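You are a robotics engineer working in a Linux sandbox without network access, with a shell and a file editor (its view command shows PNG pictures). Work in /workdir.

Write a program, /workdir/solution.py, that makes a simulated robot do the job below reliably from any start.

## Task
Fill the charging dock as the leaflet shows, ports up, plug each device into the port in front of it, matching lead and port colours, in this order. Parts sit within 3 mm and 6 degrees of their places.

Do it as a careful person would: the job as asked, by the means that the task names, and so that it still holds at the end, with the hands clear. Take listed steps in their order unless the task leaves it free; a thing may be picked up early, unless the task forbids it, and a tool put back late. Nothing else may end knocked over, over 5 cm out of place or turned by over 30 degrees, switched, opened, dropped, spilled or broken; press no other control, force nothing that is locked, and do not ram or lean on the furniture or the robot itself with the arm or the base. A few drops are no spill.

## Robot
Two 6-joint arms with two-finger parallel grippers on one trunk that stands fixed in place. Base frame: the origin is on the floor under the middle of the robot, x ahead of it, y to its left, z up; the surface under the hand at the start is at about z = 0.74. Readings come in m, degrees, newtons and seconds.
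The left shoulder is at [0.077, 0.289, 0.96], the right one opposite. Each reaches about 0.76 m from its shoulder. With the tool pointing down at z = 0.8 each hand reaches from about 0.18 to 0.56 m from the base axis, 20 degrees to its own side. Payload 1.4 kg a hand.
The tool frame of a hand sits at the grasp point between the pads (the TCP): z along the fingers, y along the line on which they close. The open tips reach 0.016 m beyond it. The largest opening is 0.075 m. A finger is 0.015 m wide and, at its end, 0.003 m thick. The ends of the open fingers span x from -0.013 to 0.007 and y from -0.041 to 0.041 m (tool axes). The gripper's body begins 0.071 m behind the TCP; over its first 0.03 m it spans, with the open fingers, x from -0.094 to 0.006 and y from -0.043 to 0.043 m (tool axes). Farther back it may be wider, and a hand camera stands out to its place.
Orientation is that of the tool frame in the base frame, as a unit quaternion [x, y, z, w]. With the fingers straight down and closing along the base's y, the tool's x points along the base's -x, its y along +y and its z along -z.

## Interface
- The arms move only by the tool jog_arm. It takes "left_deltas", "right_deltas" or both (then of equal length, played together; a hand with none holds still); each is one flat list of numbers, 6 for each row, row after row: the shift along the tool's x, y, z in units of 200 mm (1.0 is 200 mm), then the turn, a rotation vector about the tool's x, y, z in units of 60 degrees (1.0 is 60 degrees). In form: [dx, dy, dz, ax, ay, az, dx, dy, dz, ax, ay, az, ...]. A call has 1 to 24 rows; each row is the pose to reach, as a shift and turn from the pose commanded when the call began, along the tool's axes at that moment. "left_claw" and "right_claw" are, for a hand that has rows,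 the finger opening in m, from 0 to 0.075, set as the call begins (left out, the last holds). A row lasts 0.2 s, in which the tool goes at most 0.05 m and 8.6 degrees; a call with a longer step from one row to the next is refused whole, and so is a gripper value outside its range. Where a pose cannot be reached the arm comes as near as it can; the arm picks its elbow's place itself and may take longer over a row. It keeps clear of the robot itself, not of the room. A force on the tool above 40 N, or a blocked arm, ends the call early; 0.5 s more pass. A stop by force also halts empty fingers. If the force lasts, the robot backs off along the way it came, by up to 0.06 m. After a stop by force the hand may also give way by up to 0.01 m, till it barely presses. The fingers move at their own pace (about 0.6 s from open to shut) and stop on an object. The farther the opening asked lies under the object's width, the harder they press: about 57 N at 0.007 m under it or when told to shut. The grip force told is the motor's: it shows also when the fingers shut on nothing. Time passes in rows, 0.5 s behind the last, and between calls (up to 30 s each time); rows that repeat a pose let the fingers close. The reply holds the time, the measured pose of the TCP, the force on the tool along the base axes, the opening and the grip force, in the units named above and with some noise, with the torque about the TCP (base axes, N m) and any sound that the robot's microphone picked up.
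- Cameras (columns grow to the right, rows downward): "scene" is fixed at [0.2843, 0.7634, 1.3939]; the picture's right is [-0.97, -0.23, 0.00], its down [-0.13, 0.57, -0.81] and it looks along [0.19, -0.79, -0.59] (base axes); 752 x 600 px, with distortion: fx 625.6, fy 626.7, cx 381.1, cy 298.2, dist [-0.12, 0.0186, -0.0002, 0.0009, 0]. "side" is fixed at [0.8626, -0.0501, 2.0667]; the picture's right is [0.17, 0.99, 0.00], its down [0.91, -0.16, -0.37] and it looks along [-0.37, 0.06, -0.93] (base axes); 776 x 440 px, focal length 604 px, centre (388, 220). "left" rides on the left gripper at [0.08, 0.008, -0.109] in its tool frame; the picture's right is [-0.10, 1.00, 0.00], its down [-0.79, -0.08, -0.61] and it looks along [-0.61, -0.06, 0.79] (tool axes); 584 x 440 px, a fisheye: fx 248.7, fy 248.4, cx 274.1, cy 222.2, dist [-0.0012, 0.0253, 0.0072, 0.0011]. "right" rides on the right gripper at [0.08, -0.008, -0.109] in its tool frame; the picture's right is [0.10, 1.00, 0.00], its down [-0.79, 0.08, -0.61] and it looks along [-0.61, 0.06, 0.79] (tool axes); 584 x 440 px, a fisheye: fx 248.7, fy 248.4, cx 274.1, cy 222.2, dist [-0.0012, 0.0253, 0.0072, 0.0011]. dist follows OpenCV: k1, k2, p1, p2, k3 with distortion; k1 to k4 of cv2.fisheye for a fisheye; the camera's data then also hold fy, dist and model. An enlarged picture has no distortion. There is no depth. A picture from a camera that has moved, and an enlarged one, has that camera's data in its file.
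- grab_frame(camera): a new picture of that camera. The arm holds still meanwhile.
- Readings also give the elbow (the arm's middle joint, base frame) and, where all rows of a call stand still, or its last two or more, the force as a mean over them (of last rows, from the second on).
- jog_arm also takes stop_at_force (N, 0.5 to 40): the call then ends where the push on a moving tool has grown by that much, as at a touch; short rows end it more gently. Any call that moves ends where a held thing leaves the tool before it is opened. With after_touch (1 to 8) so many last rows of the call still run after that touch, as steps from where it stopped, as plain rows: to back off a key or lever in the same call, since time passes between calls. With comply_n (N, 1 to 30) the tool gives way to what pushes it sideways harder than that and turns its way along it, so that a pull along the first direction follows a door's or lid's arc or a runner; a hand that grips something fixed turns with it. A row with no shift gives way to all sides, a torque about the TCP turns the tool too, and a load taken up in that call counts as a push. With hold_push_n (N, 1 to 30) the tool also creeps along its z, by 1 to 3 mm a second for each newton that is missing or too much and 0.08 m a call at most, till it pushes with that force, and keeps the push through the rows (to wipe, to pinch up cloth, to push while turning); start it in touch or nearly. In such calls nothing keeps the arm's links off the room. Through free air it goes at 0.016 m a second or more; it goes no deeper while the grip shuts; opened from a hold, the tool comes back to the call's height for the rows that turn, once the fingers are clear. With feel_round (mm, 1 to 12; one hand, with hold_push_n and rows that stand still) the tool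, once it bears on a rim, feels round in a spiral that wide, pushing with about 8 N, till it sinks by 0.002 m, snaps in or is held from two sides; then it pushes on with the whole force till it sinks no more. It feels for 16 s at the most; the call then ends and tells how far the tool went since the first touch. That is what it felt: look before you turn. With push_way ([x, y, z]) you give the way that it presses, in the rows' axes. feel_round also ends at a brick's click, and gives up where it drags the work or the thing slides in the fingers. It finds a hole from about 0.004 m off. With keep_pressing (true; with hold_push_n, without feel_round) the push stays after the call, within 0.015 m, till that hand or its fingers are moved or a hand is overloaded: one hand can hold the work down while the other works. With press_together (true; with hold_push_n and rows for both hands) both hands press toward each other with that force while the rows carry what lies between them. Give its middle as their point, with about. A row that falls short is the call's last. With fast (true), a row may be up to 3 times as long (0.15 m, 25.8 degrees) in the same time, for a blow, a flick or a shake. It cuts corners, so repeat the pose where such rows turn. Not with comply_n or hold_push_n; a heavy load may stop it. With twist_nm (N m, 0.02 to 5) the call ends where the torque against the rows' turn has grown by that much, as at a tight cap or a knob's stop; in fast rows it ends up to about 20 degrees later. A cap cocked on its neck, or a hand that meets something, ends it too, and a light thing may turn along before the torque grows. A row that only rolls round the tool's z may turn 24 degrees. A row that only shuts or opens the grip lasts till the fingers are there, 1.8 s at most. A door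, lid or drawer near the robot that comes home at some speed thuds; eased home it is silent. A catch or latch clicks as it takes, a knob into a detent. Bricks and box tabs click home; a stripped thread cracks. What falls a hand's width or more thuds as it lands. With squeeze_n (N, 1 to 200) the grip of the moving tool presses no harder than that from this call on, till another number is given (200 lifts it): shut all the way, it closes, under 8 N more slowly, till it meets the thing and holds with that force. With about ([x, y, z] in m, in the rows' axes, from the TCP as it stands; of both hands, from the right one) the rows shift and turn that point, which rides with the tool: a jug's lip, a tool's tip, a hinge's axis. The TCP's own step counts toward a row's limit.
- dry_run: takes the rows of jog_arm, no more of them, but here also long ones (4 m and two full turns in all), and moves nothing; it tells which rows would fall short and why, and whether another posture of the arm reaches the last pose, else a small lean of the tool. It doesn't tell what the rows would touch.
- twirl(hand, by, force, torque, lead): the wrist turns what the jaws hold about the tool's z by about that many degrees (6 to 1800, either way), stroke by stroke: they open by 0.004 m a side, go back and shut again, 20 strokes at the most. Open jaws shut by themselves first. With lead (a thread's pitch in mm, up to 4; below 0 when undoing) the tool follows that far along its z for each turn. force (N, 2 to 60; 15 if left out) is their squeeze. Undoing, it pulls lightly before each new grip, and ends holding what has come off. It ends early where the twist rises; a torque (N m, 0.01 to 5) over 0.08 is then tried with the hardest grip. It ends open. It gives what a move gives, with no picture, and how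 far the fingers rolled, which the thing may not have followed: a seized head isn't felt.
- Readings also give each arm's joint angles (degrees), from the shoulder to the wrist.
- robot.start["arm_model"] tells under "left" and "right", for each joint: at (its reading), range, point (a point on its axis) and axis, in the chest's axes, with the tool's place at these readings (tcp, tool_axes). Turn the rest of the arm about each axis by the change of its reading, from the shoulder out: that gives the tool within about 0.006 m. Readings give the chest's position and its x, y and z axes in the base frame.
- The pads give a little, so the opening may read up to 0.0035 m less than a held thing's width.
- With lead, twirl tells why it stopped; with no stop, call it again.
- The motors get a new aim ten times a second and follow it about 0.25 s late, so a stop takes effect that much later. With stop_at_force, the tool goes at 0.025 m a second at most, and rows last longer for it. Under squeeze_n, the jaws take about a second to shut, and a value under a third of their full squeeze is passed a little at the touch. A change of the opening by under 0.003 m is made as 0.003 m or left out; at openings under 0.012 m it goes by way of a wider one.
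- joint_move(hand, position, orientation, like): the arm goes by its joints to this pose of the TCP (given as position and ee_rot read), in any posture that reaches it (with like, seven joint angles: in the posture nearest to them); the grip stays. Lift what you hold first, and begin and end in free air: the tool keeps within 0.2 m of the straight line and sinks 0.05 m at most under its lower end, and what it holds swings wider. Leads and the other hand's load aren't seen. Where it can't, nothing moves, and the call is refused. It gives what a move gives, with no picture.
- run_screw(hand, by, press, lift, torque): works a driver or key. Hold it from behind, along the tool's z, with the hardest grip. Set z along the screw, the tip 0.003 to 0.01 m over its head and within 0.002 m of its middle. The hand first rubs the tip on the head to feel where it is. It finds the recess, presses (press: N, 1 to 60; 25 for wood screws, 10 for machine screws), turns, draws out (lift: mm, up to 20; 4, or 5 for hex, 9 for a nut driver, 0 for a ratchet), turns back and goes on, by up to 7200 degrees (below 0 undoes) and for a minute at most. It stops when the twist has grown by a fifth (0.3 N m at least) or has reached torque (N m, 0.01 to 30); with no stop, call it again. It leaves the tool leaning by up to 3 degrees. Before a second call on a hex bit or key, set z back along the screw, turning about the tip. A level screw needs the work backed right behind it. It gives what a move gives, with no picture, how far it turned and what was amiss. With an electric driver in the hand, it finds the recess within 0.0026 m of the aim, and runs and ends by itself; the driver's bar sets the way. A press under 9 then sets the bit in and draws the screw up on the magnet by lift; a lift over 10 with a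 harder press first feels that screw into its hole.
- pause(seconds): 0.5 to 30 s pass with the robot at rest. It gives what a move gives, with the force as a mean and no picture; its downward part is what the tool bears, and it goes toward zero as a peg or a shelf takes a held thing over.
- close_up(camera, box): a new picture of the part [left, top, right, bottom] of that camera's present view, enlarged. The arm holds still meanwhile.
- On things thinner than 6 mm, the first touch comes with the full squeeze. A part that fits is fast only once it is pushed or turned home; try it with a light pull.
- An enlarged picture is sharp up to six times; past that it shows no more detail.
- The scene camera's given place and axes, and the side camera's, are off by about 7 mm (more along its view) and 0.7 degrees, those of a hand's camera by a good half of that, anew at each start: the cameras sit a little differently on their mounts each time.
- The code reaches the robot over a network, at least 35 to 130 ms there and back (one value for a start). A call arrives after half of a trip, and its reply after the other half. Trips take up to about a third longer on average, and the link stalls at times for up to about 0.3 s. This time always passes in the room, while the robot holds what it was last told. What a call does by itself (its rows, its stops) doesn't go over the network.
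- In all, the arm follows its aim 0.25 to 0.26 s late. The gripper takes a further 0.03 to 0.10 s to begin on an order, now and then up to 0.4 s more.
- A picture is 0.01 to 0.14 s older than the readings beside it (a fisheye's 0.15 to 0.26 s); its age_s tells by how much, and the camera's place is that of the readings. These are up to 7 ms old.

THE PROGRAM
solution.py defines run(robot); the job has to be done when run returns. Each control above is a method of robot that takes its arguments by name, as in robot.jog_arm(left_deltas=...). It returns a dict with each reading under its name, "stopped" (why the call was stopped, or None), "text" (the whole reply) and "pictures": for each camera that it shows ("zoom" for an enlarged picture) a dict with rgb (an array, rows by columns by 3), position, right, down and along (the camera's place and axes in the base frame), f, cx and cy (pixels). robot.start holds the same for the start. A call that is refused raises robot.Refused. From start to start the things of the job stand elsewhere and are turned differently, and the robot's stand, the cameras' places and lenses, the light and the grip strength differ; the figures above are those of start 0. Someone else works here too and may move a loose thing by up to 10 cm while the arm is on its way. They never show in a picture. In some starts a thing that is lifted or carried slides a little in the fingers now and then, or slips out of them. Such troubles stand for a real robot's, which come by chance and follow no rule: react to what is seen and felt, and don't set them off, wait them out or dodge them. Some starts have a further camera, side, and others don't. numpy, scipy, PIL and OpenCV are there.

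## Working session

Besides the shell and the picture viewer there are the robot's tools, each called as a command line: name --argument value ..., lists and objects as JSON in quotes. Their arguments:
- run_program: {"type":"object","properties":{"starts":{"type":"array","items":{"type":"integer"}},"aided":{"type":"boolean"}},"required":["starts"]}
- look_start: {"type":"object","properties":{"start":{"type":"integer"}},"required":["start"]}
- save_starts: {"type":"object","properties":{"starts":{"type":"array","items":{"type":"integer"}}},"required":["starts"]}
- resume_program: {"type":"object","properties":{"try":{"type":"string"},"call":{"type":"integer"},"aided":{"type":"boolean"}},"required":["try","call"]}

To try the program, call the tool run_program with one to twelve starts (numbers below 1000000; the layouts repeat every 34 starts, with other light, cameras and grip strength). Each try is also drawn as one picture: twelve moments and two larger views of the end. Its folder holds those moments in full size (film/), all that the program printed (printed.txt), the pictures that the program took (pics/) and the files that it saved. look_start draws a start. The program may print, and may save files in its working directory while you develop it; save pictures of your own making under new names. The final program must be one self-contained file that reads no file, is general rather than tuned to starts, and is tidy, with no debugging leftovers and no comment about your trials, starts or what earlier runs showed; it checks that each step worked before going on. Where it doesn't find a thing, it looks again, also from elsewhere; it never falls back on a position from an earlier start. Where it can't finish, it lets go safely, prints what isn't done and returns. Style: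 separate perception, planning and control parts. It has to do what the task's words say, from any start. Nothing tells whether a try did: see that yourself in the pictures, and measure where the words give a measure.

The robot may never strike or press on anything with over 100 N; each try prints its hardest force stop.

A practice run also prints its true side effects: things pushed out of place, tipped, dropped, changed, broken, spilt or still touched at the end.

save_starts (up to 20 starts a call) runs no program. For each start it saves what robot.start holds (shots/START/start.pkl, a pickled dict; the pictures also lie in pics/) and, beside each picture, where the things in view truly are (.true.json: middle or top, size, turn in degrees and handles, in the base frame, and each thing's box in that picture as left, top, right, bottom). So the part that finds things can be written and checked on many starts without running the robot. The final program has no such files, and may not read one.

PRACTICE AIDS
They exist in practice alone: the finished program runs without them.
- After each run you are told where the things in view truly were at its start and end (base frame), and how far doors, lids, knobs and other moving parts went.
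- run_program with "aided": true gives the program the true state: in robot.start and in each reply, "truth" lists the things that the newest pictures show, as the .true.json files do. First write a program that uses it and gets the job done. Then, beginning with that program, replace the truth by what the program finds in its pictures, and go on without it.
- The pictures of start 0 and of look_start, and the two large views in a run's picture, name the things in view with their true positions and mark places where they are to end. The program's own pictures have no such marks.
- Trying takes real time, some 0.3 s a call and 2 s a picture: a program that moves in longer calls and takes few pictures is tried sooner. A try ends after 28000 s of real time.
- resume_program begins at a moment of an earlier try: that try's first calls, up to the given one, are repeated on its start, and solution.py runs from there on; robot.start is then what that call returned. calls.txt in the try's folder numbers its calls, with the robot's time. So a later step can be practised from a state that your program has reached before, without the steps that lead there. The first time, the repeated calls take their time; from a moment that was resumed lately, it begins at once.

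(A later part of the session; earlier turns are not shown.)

```bash
cd /workdir && cat src/90_job.py src/54_plan.py
```

```text
# ======================================================================
# The job
# ======================================================================

class Job:
    PATIENCE, MOST_SECONDS = 10, 24000

    def __init__(self, robot):
        self.arms = [Arm(robot, name, chain) for name, chain in chains_of(robot.start).items()]
        self.arms[0].partner, self.arms[1].partner = self.arms[::-1]
        self.scene = Scene()
        self.eyes = Eyes(robot, self.arms, self.scene)
        self.hands = Hands(self.scene, self.eyes)
        self.began = time.monotonic()

    @property
    def is_late(self):
        return time.monotonic() - self.began > self.MOST_SECONDS

    @property
    def planners(self):
        return [arm.planner for arm in self.arms]

    def prepare(self):
        if self.scene.dock is None:
            for arm in self.arms:
                self.eyes.park(arm)
            self.eyes.find_dock()
            for camera in self.eyes.fixed:
                camera.register(self.scene.dock)
        for arm in self.arms:
            if len(arm.calibration.sightings) < 6:
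                self.eyes.calibrate(arm)
        self.scene.place_stand(np.mean([arm.calibration.displacement() for arm in self.arms], 0))
        if not self.scene.surveyed and self.hands.hold is None:
            self.eyes.survey()

    def cheapest(self, parts, goals, choose, good_enough, without=(), extra=[]):
        """The best choice for any of some parts, by way of more and more stopovers till one is good enough."""
        for relays in (0, 2, 3) if parts[0].shape.is_plug else (0, 1, 3):
            plans = (itinerary(self.scene, part, goals, relays, self.planners, self.scene.solids(part, *without) + extra) for part in parts)
            best = min(((*choose(plan), plan.part) for plan in plans), key=lambda choice: choice[0])
            if best[0] < (50 if relays else good_enough):
                break
        return best

    def make_room(self, parts, goal, waiting):
        """Moves a device that keeps the arms from some parts or from their goal: aside, or else into its pocket."""
        scene, points = self.scene, [goal.frame[:3, 3]] + [part.middle for part in parts]
        loose = [device for device in scene.devices if device.place not in scene.pockets and device not in parts + waiting]
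        loose.sort(key=lambda device: np.linalg.norm(device.middle - points, axis=1).min())
        pockets = {device: pocket for device, pocket in zip(scene.devices, scene.pockets) if device.depth or not scene.empty(scene.slots)}
        groups = [group for count in range(len(loose)) for group in itertools.combinations(loose, count + 1)]
        for group in sorted(groups, key=lambda group: any(device.depth for device in group)):
            moved = [device.shape.solid(pockets[device].frame) for device in group if device in pockets]
            for extra in (moved, [])[:1 + bool(moved)]:
                if np.isfinite(self.cheapest(parts, [goal], Itinerary.best_grip, 50, group, extra)[0]):
                    device = group[0]
                    print("ROOM", device.shape.name, len(group))
                    for_good = device.depth or (extra and device in pockets)
                    return self.deliver([device], [pockets[device]] if for_good else aside_places(scene, device, points), parts + waiting)
        raise Setback(f"no way for the {parts[0].shape.name}")

    def set_off(self, goals):
        """Puts the held part into a goal, or into the best place on the way there."""
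        hold = self.hands.hold
        choose = lambda plan: plan.best_place(self.arms.index(hold.arm), hold.grip, hold.arm.tool)
        cost, place, frame, _ = self.cheapest([hold.part], goals, choose, 9 if hold.part.shape.is_plug else 6)
        print("PUT", round(cost, 1), place in goals, frame[:3, 3] * 1000)
        if np.isinf(cost):
            raise Setback(f"no place for the {hold.part.shape.name}")
        if place.taking:
            print("PASS", hold.arm.name, frame[:3, 2], place.taking.tool[:3, 3] * 1000, place.taking.tool[:3, 2])
            self.hands.hand_over(frame, place.taking)
        else:
            self.hands.put(place, frame)

    def give_up_hold(self):
        """Sets the held part down on the table; a plug that is caught in its socket is left there."""
        scene, hold, part = self.scene, self.hands.hold, self.hands.hold.part
        if hold.caught_in:
            return self.hands.reseat(hold.caught_in)
        if part.shape.is_plug:
            scene.lead_of(part).haunt, places = scene.lead_of(part).lay_by, lay_bys(scene, part, hold.grip)
        else:
            places = table_places(part, [hold.frame[:3, :3]], spots_near(scene, part, hold.frame[:2, 3], 20), np.arange(0, 180, 30.0))
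        plan = Itinerary(part, places, [], 0, self.planners, scene.solids(part))
        cost, _, frame = plan.best_place(self.arms.index(hold.arm), hold.grip, hold.arm.tool)
        print("ASIDE", part.shape.name, round(cost, 1), frame[:3, 3] * 1000, frame[:3, 2])
        if np.isfinite(cost):
            self.hands.lay_aside(frame)
        elif not part.shape.is_plug:
            self.hands.let_down()

    def advance(self, parts, goals):
        """Takes one of some parts a step on its way to one of some places. Tells whether there is a way."""
        if self.hands.hold is not None and self.hands.hold.part not in parts:
            self.give_up_hold()
            raise Setback("another part was in hand")
        if self.hands.hold is None:
            cost, hand, grip, play, part = self.cheapest(parts, goals, Itinerary.best_grip, 11)
            if np.isinf(cost):
                return False
            print("PICK", part.shape.name, round(cost, 1), self.arms[hand].name, Rotation.from_matrix((part.grip_frame @ grip.tool)[:3, :3] @ DOWN).as_euler("ZYX", True), play)
            if not self.hands.seize(self.arms[hand], part, grip, play):
                return True
            if part.shape.is_plug and part.place in goals:
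                self.hands.reseat(part.place)
                return True
            self.hands.lift()
        self.set_off(goals)
        return True

    def deliver(self, parts, goals, waiting=[]):
        """Brings one of some parts into one of some places."""
        for _ in range(10):
            if any(part.sits_in(goals) for part in parts):
                return
            if not self.advance(parts, goals):
                self.make_room(parts, goals[0], waiting)
        raise Setback(f"the {parts[0].shape.name} does not get to its place")

    def fetch_early(self):
        """Brings closer any device that the dividers would cut off."""
        scene = self.scene
        fence = [DIVIDER.solid(slot.frame) for slot in scene.slots]
        for device, pocket in zip(scene.devices, scene.pockets):
            if not device.depth and np.isinf(self.cheapest([device], [pocket], Itinerary.best_grip, 50, scene.devices, fence)[0]):
                print("EARLY", device.shape.name)
                self.deliver([device], aside_places(scene, device, [scene.dock[:3, 3], scene.rack.middle]))

    def fill_dock(self):
        scene = self.scene
        if not scene.within(scene.slots):
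            self.fetch_early()
        for index in reversed(range(len(scene.slots))):
            self.deliver([part for part in scene.dividers if part.place not in scene.slots[index + 1:]], [scene.slots[index]])
        for pocket, device in zip(scene.pockets[::-1], scene.devices[::-1]):
            self.deliver([device], [pocket])

    def rearrange(self, lead):
        """Lays a lead down before the dock, or at least draws it closer. Tells whether there was a way to."""
        points, yaws = self.eyes.find_cord(lead)
        for arm in self.arms[::-1] if len(points) else ():
            for tug in tugs(self.scene, lead, arm.planner, points, yaws):
                print("TUG", len(points), tug[0][:3, 3] * 1000, Rotation.from_matrix(tug[0][:3, :3] @ DOWN).as_euler("ZYX", True), tug[2].hanging)
                self.hands.tug(arm, lead, *tug)
                return True
            for stroke in rakes(self.scene, lead, arm.planner, points, yaws):
                print("RAKE", len(points), stroke[0][:3, 3] * 1000, Rotation.from_matrix(stroke[0][:3, :3] @ DOWN).as_euler("ZYX", True))
                self.hands.rake(arm, lead, stroke)
                return True
        print("NOTUG", len(points))
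        return lead.wide.snapped and self.draw_out(lead)

    def draw_out(self, lead):
        """Frees a narrow plug that can't be found or got at, by lifting the whole lead by its wide one. Tells whether there is a way."""
        cost, hand, grip, play, _ = self.cheapest([lead.wide], [lead.port], Itinerary.best_grip, 50)
        print("DRAW", round(cost, 1))
        if np.isfinite(cost) and self.hands.seize(self.arms[hand], lead.wide, grip, play):
            self.hands.unplug()
            for tool in hoisting(lead, self.planners[hand], self.arms[hand].tool):
                self.arms[hand].travel(tool, self.scene.obstacles(), pace=0.4)
        return np.isfinite(cost)

    def straighten(self, plug):
        """Stands a device upright that the cord on its plug has tipped in its pocket."""
        for _ in range(3):
            lean, way = self.eyes.lean_of(plug), cage(self.scene, plug, self.planners)
            print("LEAN", lean * 1000, way is not None)
            if np.linalg.norm(lean) < 4.8 * MM or way is None:
                return
            self.hands.nudge(self.arms[way[0]], plug, way[1], -unit(lean))

    def locate(self, lead):
        """Finds a lead's lost plugs. One that stands in its port may be home already."""
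        self.eyes.find_plugs(lead)
        for plug, goal in lead.open_ends:
            plug.snapped = plug.place is goal and self.eyes.is_home(plug)

    def connect(self, lead):
        """Puts a lead's wide plug into the dock and its narrow one into the device."""
        device = lead.socket.host
        if lead.attempts % 3 == 2 and not lead.narrow.depth and self.hands.hold is None and not self.eyes.is_home(device):
            self.eyes.insist(device)
        lead.attempts += bool(lead.open_ends)
        for _ in range(18):
            if self.hands.hold is None:
                self.eyes.inspect()
                if lead.open_ends and lead.open_ends[0][0].frame is None:
                    self.locate(lead)
            if not lead.open_ends:
                return
            if self.is_late:
                break
            plug, goal = lead.open_ends[0]
            if self.hands.hold is None and plug.is_loose_plug:
                if (plug.frame is None or not lead.is_laid_out) and self.rearrange(lead):
                    continue
                if plug.frame is None:
                    raise Setback(f"the {plug.shape.name} is nowhere to be seen")
            if not self.advance([plug], [goal]) and not (plug.is_loose_plug and self.rearrange(lead)):
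                raise Setback(f"no way for the {plug.shape.name}")
        raise Setback(f"the {lead.colour} lead does not get to its place")

    def recover(self):
        """Takes stock after a setback."""
        scene, hands = self.scene, self.hands
        for arm in self.arms:
            arm.planner.mishaps.append(arm.tool)
        hands.take_stock()
        if hands.hold is not None and hands.hold.setbacks >= (1 if hands.hold.part.shape.is_plug else 2):
            self.give_up_hold()
        for lead in scene.leads:
            lead.stir()
        scene.surveyed = hands.hold is not None or all(part.shape.is_plug for part in scene.loose_ends())

    def work(self):
        self.prepare()
        self.fill_dock()
        held = self.hands.hold and self.hands.hold.part
        for lead in sorted(self.scene.leads, key=lambda lead: -1 if held in lead.loose_plugs else lead.attempts // 6):
            self.connect(lead)
        if not self.scene.loose_ends():
            self.straighten(self.scene.leads[0].narrow)
        for arm in self.arms:
            self.eyes.park(arm)
        self.eyes.inspect()

    def do(self):
        """Works till the job is done, or till setback follows setback without any headway."""
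        fewest, patience = np.inf, self.PATIENCE
        while patience and self.scene.loose_ends() and not self.is_late:
            try:
                self.work()
            except Setback as setback:
                print("SETBACK", setback)
                with contextlib.suppress(Setback):
                    self.recover()
            left = len(self.scene.loose_ends())
            fewest, patience = min(left, fewest), self.PATIENCE if left < fewest else patience - 1
        self.finish()
        SNAP(self)

    def finish(self):
        """Lets go of anything held, takes the hands away and tells what is not done."""
        for let_go in (self.give_up_hold, self.hands.let_down):
            if self.hands.hold is not None:
                with contextlib.suppress(Setback):
                    let_go()
        for arm in self.arms:
            with contextlib.suppress(Setback):
                self.eyes.park(arm)
        left = [part.shape.name for part in self.scene.loose_ends()]
        print("Not in place: " + ", ".join(left) if left else "The dock is filled and every device is plugged in.")


def run(robot):
    Job(robot).do()


# ======================================================================
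# Planning: keeping clear
# ======================================================================

PAD = np.array([0, 0, 8 * MM])


@dataclass
class Load:
    """What a hand carries: points in the tool frame, a length of lead that hangs down, and where a lead is tied."""
    points: np.ndarray
    hanging: float = 0.0
    tether: np.ndarray = None
    leash: float = 0.0

    def spare(self, tools):
        """How much farther from its tether the hand could go."""
        return np.inf if self.tether is None else self.leash - np.linalg.norm(tools[..., :3, 3] - self.tether, axis=-1)


NO_LOAD = Load(np.zeros((0, 3)))


def hand_spheres(openings):
    """Centres and radii of spheres that cover the hand at one or more openings, with least to spare at the fingertips."""
    groups = []
    for z, opening in itertools.product((15.5, 11, 6, 0, -6, -12, -19, -27, -35, -44, -53, -62, -71), np.ravel(openings)):
        points = np.vstack(finger_section(z, opening, 3 + int((16 - z) / 12)))
        groups.append((points / MM, np.clip((10 - z) / 12, 0, 5)))
    groups += [(lattice((-80, -56, -32, -8), (-36, -12, 12, 36), [-86]), 22), (lattice([-44], [0], (-120, -150, -185)), 40),
               (lattice(range(0, 80, 13), (-5, 5), [-118]), 10), (lattice([87], (-9, 9), [-118]), 19)]
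    return (np.vstack([points for points, _ in groups]) * MM,
            np.concatenate([np.full(len(points), radius) for points, radius in groups]) * MM)


class Planner:
    """Tests poses of one arm against the things around it and finds ways between them.

    `mishaps` are the poses in which the arm has had a setback.
    """

    MARGIN = 16 * MM
    EFFORT = np.array([1.0, 0.8, 0.6, 0.5, 0.5, 0.35])
    EXIT_SLOPES = np.array([0.15, 0.5, 0.15])

    def __init__(self, chain, calibration):
        self.chain, self.calibration = chain, calibration
        self.random, self.mishaps = np.random.default_rng(0), []

    def slack(self, tools):
        return self.chain.slack(self.calibration.reading_for(tools))

    def reluctance(self, tools):
        """A fee for poses like those of earlier mishaps."""
        gaps = (apart(mishap, tools) for mishap in self.mishaps)
        return sum((3.0 * (distance < 0.05) * (angle < 20) for distance, angle in gaps), np.zeros(tools.shape[:-2]))

    def toward(self, start, goal):
        """As much of the short way from one pose to another as is within reach. The turn is given up before the shift."""
        start, goal = start @ pose(PAD), goal @ pose(PAD)
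        shares = np.repeat([(1, 1), (1, 0.6), (1, 0.3), (1, 0), (0.5, 0), (0, 0)], 3, 1)
        tools = nudged(start, shares * gap(start, goal)) @ pose(-PAD)
        return tools[np.minimum(self.slack(tools), 3).argmax()]

    def solids(self, tool, opening):
        """The arm's links, its wrist and then its gripper at a pose."""
        joints, axes, _ = self.calibration.bent(self.calibration.posture(self.calibration.reading_for(tool)))
        crossing = (tool @ self.chain.crossing)[:3]
        bones = [*joints[:4], crossing, crossing + 0.055 * self.chain.side * axes[4]]
        rods = [Solid.rod(start, end, 0.09) for start, end in zip(bones, bones[1:])]
        return rods + [solid.placed(tool) for solid in [*WRIST_SOLIDS, *gripper_solids(opening)]]

    def rooms(self, tools, obstacles, opening, load=NO_LOAD):
        """How far the arm and its load stay from the table and the solids, from the canopies and from the end of the leash."""
        hand, radii = hand_spheres(opening)
        joints, axes, _ = self.chain.links(self.chain.solve(tools)[0])
        forearm = joints[:, 2:3] + np.linspace(0.4, 1, 4)[:, None] * (joints[:, 3:4] - joints[:, 2:3])
        motor = (tools @ self.chain.crossing)[:, None, :3] + 0.06 * self.chain.side * axes[:, 4:5]
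        lead = tools[:, None, :3, 3] - np.arange(load.hanging - 0.025, 0, -0.02)[:, None] * Z
        centres = np.concatenate([apply(tools, np.vstack([hand, load.points])), forearm, motor, lead], 1)
        radii = np.r_[radii, np.zeros(len(load.points)), np.full(5, 0.047), np.full(lead.shape[1], 0.025)]
        radii = np.broadcast_to(radii, centres.shape[:2])
        hard, soft = centres[..., 2] - TABLE_Z - radii, np.full(radii.shape, np.inf)
        for obstacle in obstacles:
            low, high = obstacle.corners.min(0), obstacle.corners.max(0)
            near = np.maximum(low - centres, centres - high).max(-1) < radii + 2 * self.MARGIN
            room = soft if isinstance(obstacle, Canopy) else hard
            room[near] = np.minimum(room[near], obstacle.distance(centres[near]) - radii[near])
        return np.minimum(np.broadcast_arrays(hard.min(1), soft.min(1), load.spare(tools)), 2 * self.MARGIN).T

    def clearance(self, tools, obstacles, opening, load=NO_LOAD):
        return self.rooms(tools, obstacles, opening, load).min(1)

    def sweep(self, start, goal, step, degrees):
        """Tool poses on the straight way between two sets of joint angles, without the first."""
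        coarse = self.chain.forward(np.linspace(start, goal, 13))
        distance, angle = apart(coarse[:-1], coarse[1:])
        count = int(12 * max(distance.max() / step, angle.max() / degrees)) + 1
        return self.chain.forward(np.linspace(start, goal, count + 1)[1:])

    def route(self, start, goal, obstacles, opening, load=NO_LOAD):
        """Joint angles of the corners of a free way between two tool poses. It brushes cords only if it has to."""
        if self.slack(goal) < 0 or load.spare(goal) < -0.04:
            raise Setback("a pose is out of reach")
        solids = [obstacle for obstacle in obstacles if isinstance(obstacle, Solid)]
        for heeded, scatter in ((obstacles, 0.6), (obstacles, 1.0), (solids, 0.6), (solids, 1.0), (solids, 1.5), (solids, 1.5)):
            corners = self.find_way(np.array([start, goal]), scatter, heeded, opening, load)
            if corners is not None:
                if heeded is solids and len(solids) < len(obstacles): print("  BRUSH", start[:3, 3] * 1000, goal[:3, 3] * 1000)
                return corners
        raise Setback("no free way for the arm")

    def find_way(self, ends, scatter, *setting):
        """The shortest way between two poses, by some random stopovers, on which the room grows as it leaves either end."""
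        tight, end_slack = self.rooms(ends, *setting)[:, None], self.slack(ends).min()

        def free(a, b):
            tools = self.sweep(a, b, 12 * MM, 4.0)
            reach = np.array([distance + 0.002 * angle for distance, angle in (apart(end, tools) for end in ends)])
            needed = np.minimum(self.MARGIN, np.min(tight + self.EXIT_SLOPES * reach[..., None], 0)) - np.array([1.5, 8, 8]) * MM
            return self.slack(tools).min() > min(1.0, end_slack - 0.5) and np.all(self.rooms(tools, *setting) > needed)

        nodes = self.chain.solve(ends)[0]
        if free(*nodes):
            return nodes
        nodes = np.vstack([nodes, self.stopovers(ends, scatter, *setting)])
        cost = np.linalg.norm((nodes[:, None] - nodes) * self.EFFORT, axis=-1) + 8.0
        cost[0, 1] = cost[1, 0] = 0
        known = set()
        for _ in range(120):
            lengths, before = dijkstra(cost, indices=1, return_predecessors=True)
            if np.isinf(lengths[0]):
                break
            path = [0]
            while path[-1] != 1:
                path.append(before[path[-1]])
            for a, b in zip(path, path[1:]):
                if (a, b) not in known and not free(nodes[a], nodes[b]):
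                    cost[a, b] = cost[b, a] = 0
                    break
                known.add((a, b))
            else:
                return nodes[path]
        return None

    def stopovers(self, ends, scatter, *setting):
        """Free postures above both ends of a way and around its middle."""
        lifts = lattice((0, -0.03, -0.07, -0.12), [0], (0.025, 0.05, 0.09, 0.14, 0.2))
        above = np.concatenate([shifted(end, lifts) for end in ends])
        a, b = self.chain.solve(ends)[0]
        angles = a + self.random.random((300, 1)) * (b - a)
        angles += scatter * (self.random.normal(size=(300, 6)) * (8, 12, 14, 18, 10, 18) + (0, -10, 0, -8, 0, 0))
        tools = np.concatenate([above, self.chain.forward(np.clip(angles, *self.chain.limits.T))])
        tools = tools[self.slack(tools) > 3]
        return self.chain.solve(tools[self.clearance(tools, *setting) > self.MARGIN][:80])[0]

    def viewpoints(self, target, distances, solids, opening, elevation):
        """Free tool poses from which the camera looks down on a point, ahead of the fingers."""
        count = 2500
        draw = lambda low, high: self.random.uniform(low, high, count)
        bearing = heading(target - self.chain.root)
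        rotations = turn(Z, bearing) @ turn(X, draw(-30, 30)) @ hand_rotation(draw(-85, 85) - 0.4 * bearing, draw(-20, 55))
        sights = dot(rotations, (turn(-Y, draw(-2, 22)) @ Z)[:, None])
        eyes = target - sights * draw(*distances)[:, None]
        tools = pose(eyes - rotations @ self.calibration.mount[:3, 3], rotations)
        tools = tools[(self.slack(tools) > 7) & (-sights[:, 2] > np.sin(np.radians(elevation)))][:400]
        return tools[self.clearance(tools, solids, opening) > self.MARGIN] if len(tools) else tools
```

```bash
cd /workdir && cat src/56_grip.py src/50_kin.py
```

```text
# ======================================================================
# Planning: grips and the way of a part to its goal
# ======================================================================

FINGERTIP = np.array([(-5, 0, 15.5), (6, 0, 15.5)]) * MM
HALF_TURNS = pose(rotation=turn(Z, np.array([0.0, 180.0])))
STAND_OFF = 35 * MM
GRIP_PLAYS, TAKING_PLAY, RELEASE_PLAY, CAGE_PLAY = (16 * MM, 7 * MM), 12 * MM, 7 * MM, 18 * MM
PINCH_OPENING, PINCH_WIDTH = 13 * MM, 1.2 * MM


@dataclass
class Grip:
    """The tool's pose in a part's frame, and the part's width between the pads."""
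    tool: np.ndarray
    width: float
    fee: float = 0.0

    def opening(self, play):
        return min(self.width + play, WIDE_OPEN)

    def rolls(self, shape, opening):
        """The grips that this one may have become on a plug, going by the opening: on its edges, its faces or two corners."""
        grips = []
        for across in (0, 90, 61, 119):
            tool = pose(rotation=turn(Z, wrap(across - heading(self.tool[:3, 1]), 180))) @ self.tool
            grips.append(Grip(tool, np.abs(turn(Z, across) @ X) @ shape.size).closed_at(tool))
        misfits = [abs(grip.width - 0.8 * MM - opening) for grip in grips]
        return [grip for grip, misfit in zip(grips, misfits) if misfit < min(misfits) + 0.1 * MM]

    def closed_at(self, tool):
        """The grip that results when the fingers close at another pose, and square the part up between them."""
        closing = unit(self.tool[:3, 1] * (1, 1, 0))
        pad = apply(tool, PAD)
        rotation = spin(np.cross(tool[:3, 1], closing)) @ tool[:3, :3]
        return replace(self, tool=pose(pad - closing * (pad @ closing) - rotation @ PAD, rotation))


def grip_heights(shape, tilt):
    """Where along a part the pads may sit. On a plug, they can leave one end free for the other hand."""
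    if not shape.is_plug:
        return [shape.size[2] - 14 * MM if abs(tilt) < 60 else shape.body.centre[2]]
    if abs(tilt) < 60:
        return shape.size[2] - np.array([11.5, 6, 3]) * MM
    if abs(tilt) > 140:
        return [shape.tip]
    return np.array([shape.tip, shape.size[2] - 2 * MM]) - 2 * MM * np.sign(tilt)


def grips_of(shape, standing):
    """Grips on a part's upper end and, if it doesn't stand, steep ones across it."""
    tilts = (10, 25, 40, 53) if shape.is_plug else (-45, -25, -12, 0, 10, 20, 30, 40, 53)
    tilts += () if standing else (-135, -112, -90, -68, 70, 90, 110, 127) + (-155, 155) * shape.is_plug
    grips = []
    for yaw, tilt in itertools.product((0, 90, 180, 270), tilts):
        rotation, forward, edgewise = hand_rotation(yaw, tilt), turn(Z, yaw) @ X * np.sign(tilt), yaw % 180 == 90
        for rank, height in enumerate(grip_heights(shape, tilt)):
            point = height * Z - rotation @ PAD
            if 42 < abs(tilt) < 140:
                beyond = np.max((point + FINGERTIP @ rotation.T) @ forward) - np.abs(forward) @ shape.size / 2 + 1.2 * MM
                point = point - max(beyond, 0) * forward
            fee = 1.5 * edgewise + 0.5 * (tilt < 0) + (abs(tilt - 15) / 50 + rank ** 2 / 2 if abs(tilt) < 60 else abs(abs(tilt) - 90) / 80)
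            grips.append(Grip(pose(point, rotation), shape.size[1 - edgewise], fee))
    return grips


def way_out(frames, tools):
    """The direction in which open fingers leave a part: backward if it stands, upward if it lies."""
    closing = tools[..., :3, 1]
    return np.where(np.abs(frames[..., 2, 2:3]) > 0.8, -tools[..., :3, 2], unit(Z - closing * closing[..., 2:]))


class Itinerary:
    """The cheapest chain of grips, and of up to `relays` stopovers, by which the arms bring a part to a goal."""

    MOVE_FEE, WINDING_FEE = 4.0, 0.0

    def __init__(self, part, goals, stopovers, relays, planners, obstacles):
        self.part, self.planners, self.obstacles = part, planners, obstacles
        self.places = goals + stopovers
        self.ways = list(itertools.product(range(len(planners)), grips_of(part.shape, part.standing)))
        self.fees = np.array([place.fee for place in self.places])
        self.to_go = np.where(np.arange(len(self.places)) < len(goals), self.fees, np.inf)
        self.known_efforts = np.full((len(self.ways), len(self.places)), np.nan)
        for _ in range(relays):
            for way, onward in enumerate([self.onward(way) for way in range(len(self.ways))]):
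                better = self.fees + onward < self.to_go
                self.to_go[better] = np.minimum(self.to_go[better], self.fees[better] + self.efforts(way, better) + onward)

    def efforts(self, way, chosen):
        """The efforts of one hand and grip at some of the places."""
        missing = np.flatnonzero(chosen & np.isnan(self.known_efforts[way]))
        if len(missing):
            self.known_efforts[way, missing] = self.efforts_at([self.places[k] for k in missing], *self.ways[way], RELEASE_PLAY).min(1)
        return self.known_efforts[way, chosen]

    def onward(self, way):
        """What is left to pay once the part is held by one hand and grip."""
        useful = np.isfinite(self.to_go)
        return self.MOVE_FEE + np.min(self.efforts(way, useful) + self.to_go[useful], initial=np.inf)

    def efforts_at(self, places, hand, grip, play):
        """How awkward a grip is at each place, either way round; infinite where it can't be done."""
        planner = self.planners[hand]
        frames = np.array([place.frame for place in places])[:, None] @ HALF_TURNS
        rises = np.array([place.depth + 25 * MM for place in places])[:, None, None] * Z
        tools = frames @ grip.tool
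        poses = np.array([tools, shifted(tools, rises), shifted(tools, STAND_OFF * way_out(frames, tools))])
        tilts = np.degrees(np.arccos(np.clip(-tools[..., 2, 2], -1, 1)))
        slack, hopeful = np.zeros(tilts.shape), (tilts < [[place.most_tilt] for place in places]) & (planner.chain.slack(tools) > -15)
        if hopeful.any():
            slack[hopeful] = planner.slack(poses[:, hopeful]).min(0)
        efforts, reached = np.full(slack.shape, np.inf), slack > 3
        if reached.any():
            room = planner.clearance(poses[:, reached].reshape(-1, 4, 4), self.obstacles, (grip.width, grip.opening(play)))
            room = np.maximum(room.reshape(3, -1).min(0), 0) / MM
            eyes = (tools[reached] @ planner.calibration.mount)[:, :3, 3]
            hidden = ~in_sight(eyes, (frames[..., :3, 3] + rises - 22 * MM * Z)[reached], self.obstacles, 0.0)
            fees = grip.fee + hidden + np.maximum(tilts[reached] - 55, 0) / 9 + planner.reluctance(tools[reached])
            efforts[reached] = np.where(room > 0.3, fees + 8 / slack[reached] + 2 / (1 + room), np.inf)
        return efforts

    def best_grip(self):
        """The cost of the whole way from where the part is, and the hand, grip and play to begin it with."""
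        here, best = [Place(self.part.grip_frame, self.part.depth)], (np.inf, None, None, None)
        for (way, (hand, grip)), play in itertools.product(enumerate(self.ways), GRIP_PLAYS):
            costs = self.efforts_at(here, hand, grip, play)[0] + 12 * MM / play
            if costs.min() + self.MOVE_FEE < best[0] and costs.min() + self.onward(way) < best[0]:
                best = costs.min() + self.onward(way), hand, Grip(HALF_TURNS[costs.argmin()] @ grip.tool, grip.width), play
        return best

    def winding(self, hand, start, tools):
        """A fee for turning the joints far from a pose, which winds a cord round the hand."""
        chain = self.planners[hand].chain
        return self.WINDING_FEE * np.sum(((chain.solve(tools)[0] - chain.solve(start)[0]) / 130) ** 2, -1)

    def best_place(self, hand, grip, tool):
        """The cost of the rest of the way from a tool pose with the part held in some grip, the next place, and its pose there."""
        touching = [place if place.depth else Place(shifted(place.frame, 4 * MM * Z)) for place in self.places]
        frames = np.array([place.frame for place in self.places])[:, None] @ HALF_TURNS
        costs = self.efforts_at(touching, hand, grip, RELEASE_PLAY) + self.winding(hand, tool, frames @ grip.tool)
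        costs += np.minimum(self.to_go, 100 + self.fees)[:, None]
        index, half_turn = np.unravel_index(costs.argmin(), costs.shape)
        return costs.min(), self.places[index], frames[index, half_turn]


DIRECTIONS = turn(Z, 137.5 * np.arange(800)) @ turn(X, np.degrees(np.arccos(np.linspace(-1, 1, 800)))) @ Z


def extents(grip, play):
    """Where, along each direction, the pieces of a gripping hand begin and where they end."""
    sections = [np.vstack(finger_section(z, grip.opening(play))) for z in FINGER_Z]
    bulky = [np.vstack(sections[:3]), PALM.corners] + [solid.corners for solid in WRIST_SOLIDS]
    pieces = [np.vstack(sections[2:])] + [1.15 * corners - 0.15 * corners.mean(0) for corners in bulky]
    heights = [apply(grip.tool, corners) @ DIRECTIONS.T for corners in pieces]
    return np.array([(piece.min(0), piece.max(0)) for piece in heights], np.float32).swapaxes(0, 1)


def room_between(beginnings, giving):
    """How far a taking hand, given by where its pieces begin, stays from the hand that lets go."""
    return np.min([(beginnings - end).max(-1).min(-1) for end in extents(giving, RELEASE_PLAY)[1]], 0)


class Passing(Itinerary):
    """The cheapest chain of grips by which a plug goes from hand to hand, up to `relays` times, and on to a goal."""

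    WINDING_FEE = 1.0

    def __init__(self, part, goals, meetings, relays, planners, obstacles):
        super().__init__(part, goals, [], 0, planners, obstacles)
        self.meetings, self.tolls = np.array([place.frame for place in meetings]), np.array([place.fee for place in meetings])
        self.hands = np.array([hand for hand, _ in self.ways])
        self.beginnings = np.array([extents(grip, TAKING_PLAY)[0] for _, grip in self.ways])
        self.strains, self.flanks = np.swapaxes([self.at_meetings(*way) for way in self.ways], 0, 1)
        self.rests = self.directs = np.array([Itinerary.onward(self, way) for way in range(len(self.ways))])
        passes = (self.passes(*way, *meeting) for way, *meeting in zip(self.ways, self.strains, self.flanks))
        fewest = np.array([np.sort(np.partition(costs, 2)[:, :3]) for costs in passes])
        for _ in range(relays):
            self.rests = np.minimum(self.rests, np.min(np.minimum(fewest[..., 2], fewest[..., 0] + 5) + self.rests, 1))

    def onward(self, way):
        return self.rests[way]

    def at_meetings(self, hand, grip, least_slack=8):
        """How awkward a hand and grip are at each meeting, and how far the wrist keeps to its own side there."""
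        planner, tools = self.planners[hand], self.meetings @ grip.tool
        flanks = planner.chain.side * ((tools @ planner.chain.crossing)[:, 1] - tools[:, 1, 3])
        strains = np.full(len(tools), np.inf)
        hopeful = (flanks > 0) & (tools[:, 2, 2] < 0.3) & (planner.chain.slack(tools) > 0)
        if hopeful.any():
            tools = tools[hopeful]
            slack = np.minimum(planner.slack(tools), planner.slack(tools @ pose(-STAND_OFF * Z)) + 2)
            usable = (slack > least_slack) & (planner.clearance(tools, self.obstacles, grip.width) > Planner.MARGIN)
            strains[hopeful] = np.where(usable, 15 / slack + 4 * np.maximum(tools[:, 2, 2], 0) + planner.reluctance(tools) / 3, np.inf)
        return strains, flanks

    def passes(self, hand, grip, strains, flanks, least_room=2):
        """The cost of passing the plug from a hand and grip to each way, at each meeting."""
        others, fees = self.hands != hand, np.full(len(self.ways), np.inf)
        room = room_between(self.beginnings[others], grip) / MM
        fees[others] = np.where(room > least_room, self.MOVE_FEE + 8 / np.maximum(room, 1), np.inf)
        return fees[:, None] + strains + self.tolls + np.where(flanks + self.flanks > 0.17, self.strains, np.inf)

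    def deepened(self, way, giving):
        """A way's grip, farther onto the plug as long as there is room and no other hand has to take over from it."""
        grip = self.ways[way][1]
        for deeper in (replace(grip, tool=grip.tool @ pose(advance * MM * Z)) for advance in (3, 2, 1)):
            if self.rests[way] == self.directs[way] and room_between(extents(deeper, TAKING_PLAY)[0], giving) > 3 * MM:
                return deeper
        return grip

    def best_place(self, hand, grip, tool):
        """As a grip never turns out quite as planned, this puts up with less room than the plan did."""
        costs = self.passes(hand, grip, *self.at_meetings(hand, grip, 4), -0.5) + self.rests[:, None] - self.MOVE_FEE
        costs += self.winding(hand, tool, self.meetings @ grip.tool)
        direct = super().best_place(hand, grip, tool)
        for way, meeting in zip(*np.unravel_index(np.argsort(costs, None)[:min(np.sum(costs < direct[0]), 200)], costs.shape)):
            frame, taking = self.meetings[meeting], self.ways[way][1]
            arms = (self.planners[hand], frame @ grip.tool), (self.planners[1 - hand], frame @ taking.tool)
            if all(planner.clearance(tool[None], other.solids(other_tool, 0.0)[:5], 0.0)[0] > Planner.MARGIN
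                   for (planner, tool), (other, other_tool) in (arms, arms[::-1])):
                return costs[way, meeting], Place(frame, taking=self.deepened(way, grip)), frame
        return direct


# ======================================================================
# Planning: the arm's kinematics
# ======================================================================

JOINTS = [0, 1, 3, 4, 5, 6]
JOINT_STIFFNESS = np.array([154.0, 180.0, 209.0, 12.6, 13.4, 14.0])
DOWN = np.diag([-1.0, 1.0, -1.0])


def hand_rotation(yaw=0.0, tilt=0.0):
    """Fingers down and camera toward the robot, then tilted fingers-forward, then yawed."""
    return turn(Z, yaw) @ turn(-Y, tilt) @ DOWN


class Chain:
    """Forward and inverse kinematics of one arm. Angles are in degrees."""

    def __init__(self, model, chest):
        self.home = np.array(model["at"])[JOINTS]
        self.limits = np.array(model["range"])[JOINTS]
        self.points = apply(chest, np.array(model["point"])[JOINTS])
        self.axes = unit(np.array(model["axis"])[JOINTS] @ chest[:3, :3].T)
        self.tool = chest @ pose(model["tcp"], Rotation.from_matrix(np.array(model["tool_axes"]).T).as_matrix())
        self.twists = pose(np.cross(self.points, self.axes), cross_matrix(self.axes)) - np.diag([0, 0, 0, 1])
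        self.side = np.sign(self.points[0, 1])
        base, shoulder, elbow, wrist, knuckle, flange = self.points
        crossing = flange + self.axes[5] * np.dot(knuckle - flange, self.axes[5])
        self.crossing = np.r_[apply(inverse(self.tool), crossing), 1]
        self.root = np.r_[base[:2], shoulder[2]]
        self.lengths = np.linalg.norm([shoulder - self.root, elbow - shoulder, wrist - elbow, crossing - wrist], axis=1)
        self.zero = np.zeros(6)
        self.zero = self.home - self.solve(self.tool)[0]

    def links(self, angles):
        """Points and axes of the joints, and the pose of the tool."""
        changes = np.radians(angles - self.home)[..., None, None]
        steps = np.eye(4) + np.sin(changes) * self.twists + (1 - np.cos(changes)) * (self.twists @ self.twists)
        frames = np.stack(list(itertools.accumulate(np.moveaxis(steps, -3, 0), np.matmul)), -3)
        points = dot(frames[..., :3, :3], self.points[:, None]) + frames[..., :3, 3]
        return points, dot(frames[..., :3, :3], self.axes[:, None]), frames[..., 5, :, :] @ self.tool

    def forward(self, angles):
        return self.links(angles)[2]

    def solve(self, tool):
        """Joint angles for a tool pose, and how many metres are left before the arm is stretched."""
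        offset, upper, lower, drop = self.lengths
        crossing = (tool @ self.crossing)[..., :3] - self.root
        bearing = np.arctan2(crossing[..., 1], crossing[..., 0])
        out = unit(crossing * (1, 1, 0))
        tool_x, tool_y, tool_z = (tool[..., :3, k] for k in range(3))
        pitch = np.arctan2(dot(tool_z, out), tool_z[..., 2]) % (2 * np.pi)
        swing = np.arcsin(np.clip(dot(tool_z, np.cross(Z, out)), -1, 1))
        hinge = np.cos(pitch)[..., None] * out - np.sin(pitch)[..., None] * Z
        roll = np.arctan2(dot(hinge, tool_y), dot(hinge, tool_x))
        far = dot(crossing, out) - offset - drop * np.sin(pitch)
        high = crossing[..., 2] - drop * np.cos(pitch)
        span = np.hypot(far, high)
        bend = np.arccos(np.clip((span ** 2 - upper ** 2 - lower ** 2) / (2 * upper * lower), -1, 1))
        lean = np.arctan2(far, high) - np.arctan2(lower * np.sin(bend), upper + lower * np.cos(bend))
        angles = [-self.side * bearing, lean, bend, pitch - lean - bend, self.side * swing, self.side * roll]
        return np.degrees(np.stack(angles, -1)) + self.zero, upper + lower - span

    def bearing(self, tool, point, forces):
        """The aims at which the soft joints keep the tool at a pose while it pushes at a point with each of some forces."""
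        angles = self.solve(tool)[0]
        points, axes, model = self.links(angles)
        aims = angles + np.degrees(forces @ np.cross(axes, point - points).T / JOINT_STIFFNESS)
        aims = np.clip(aims, np.minimum(self.limits[:, 0] + 4, angles), np.maximum(self.limits[:, 1] - 4, angles))
        return self.forward(aims) @ inverse(model) @ tool

    def slack(self, tool):
        """Room to the nearest limit: degrees of a joint, or millimetres of stretch."""
        angles, spare = self.solve(tool)
        return np.minimum(np.minimum(angles - self.limits[:, 0], self.limits[:, 1] - angles).min(-1), spare / MM)


def chains_of(start):
    chest = pose(start["chest position"], Rotation.from_matrix(np.array(start["chest axes"]).T).as_matrix())
    return {hand: Chain(start["arm_model"][hand], chest) for hand in ("left", "right")}
```

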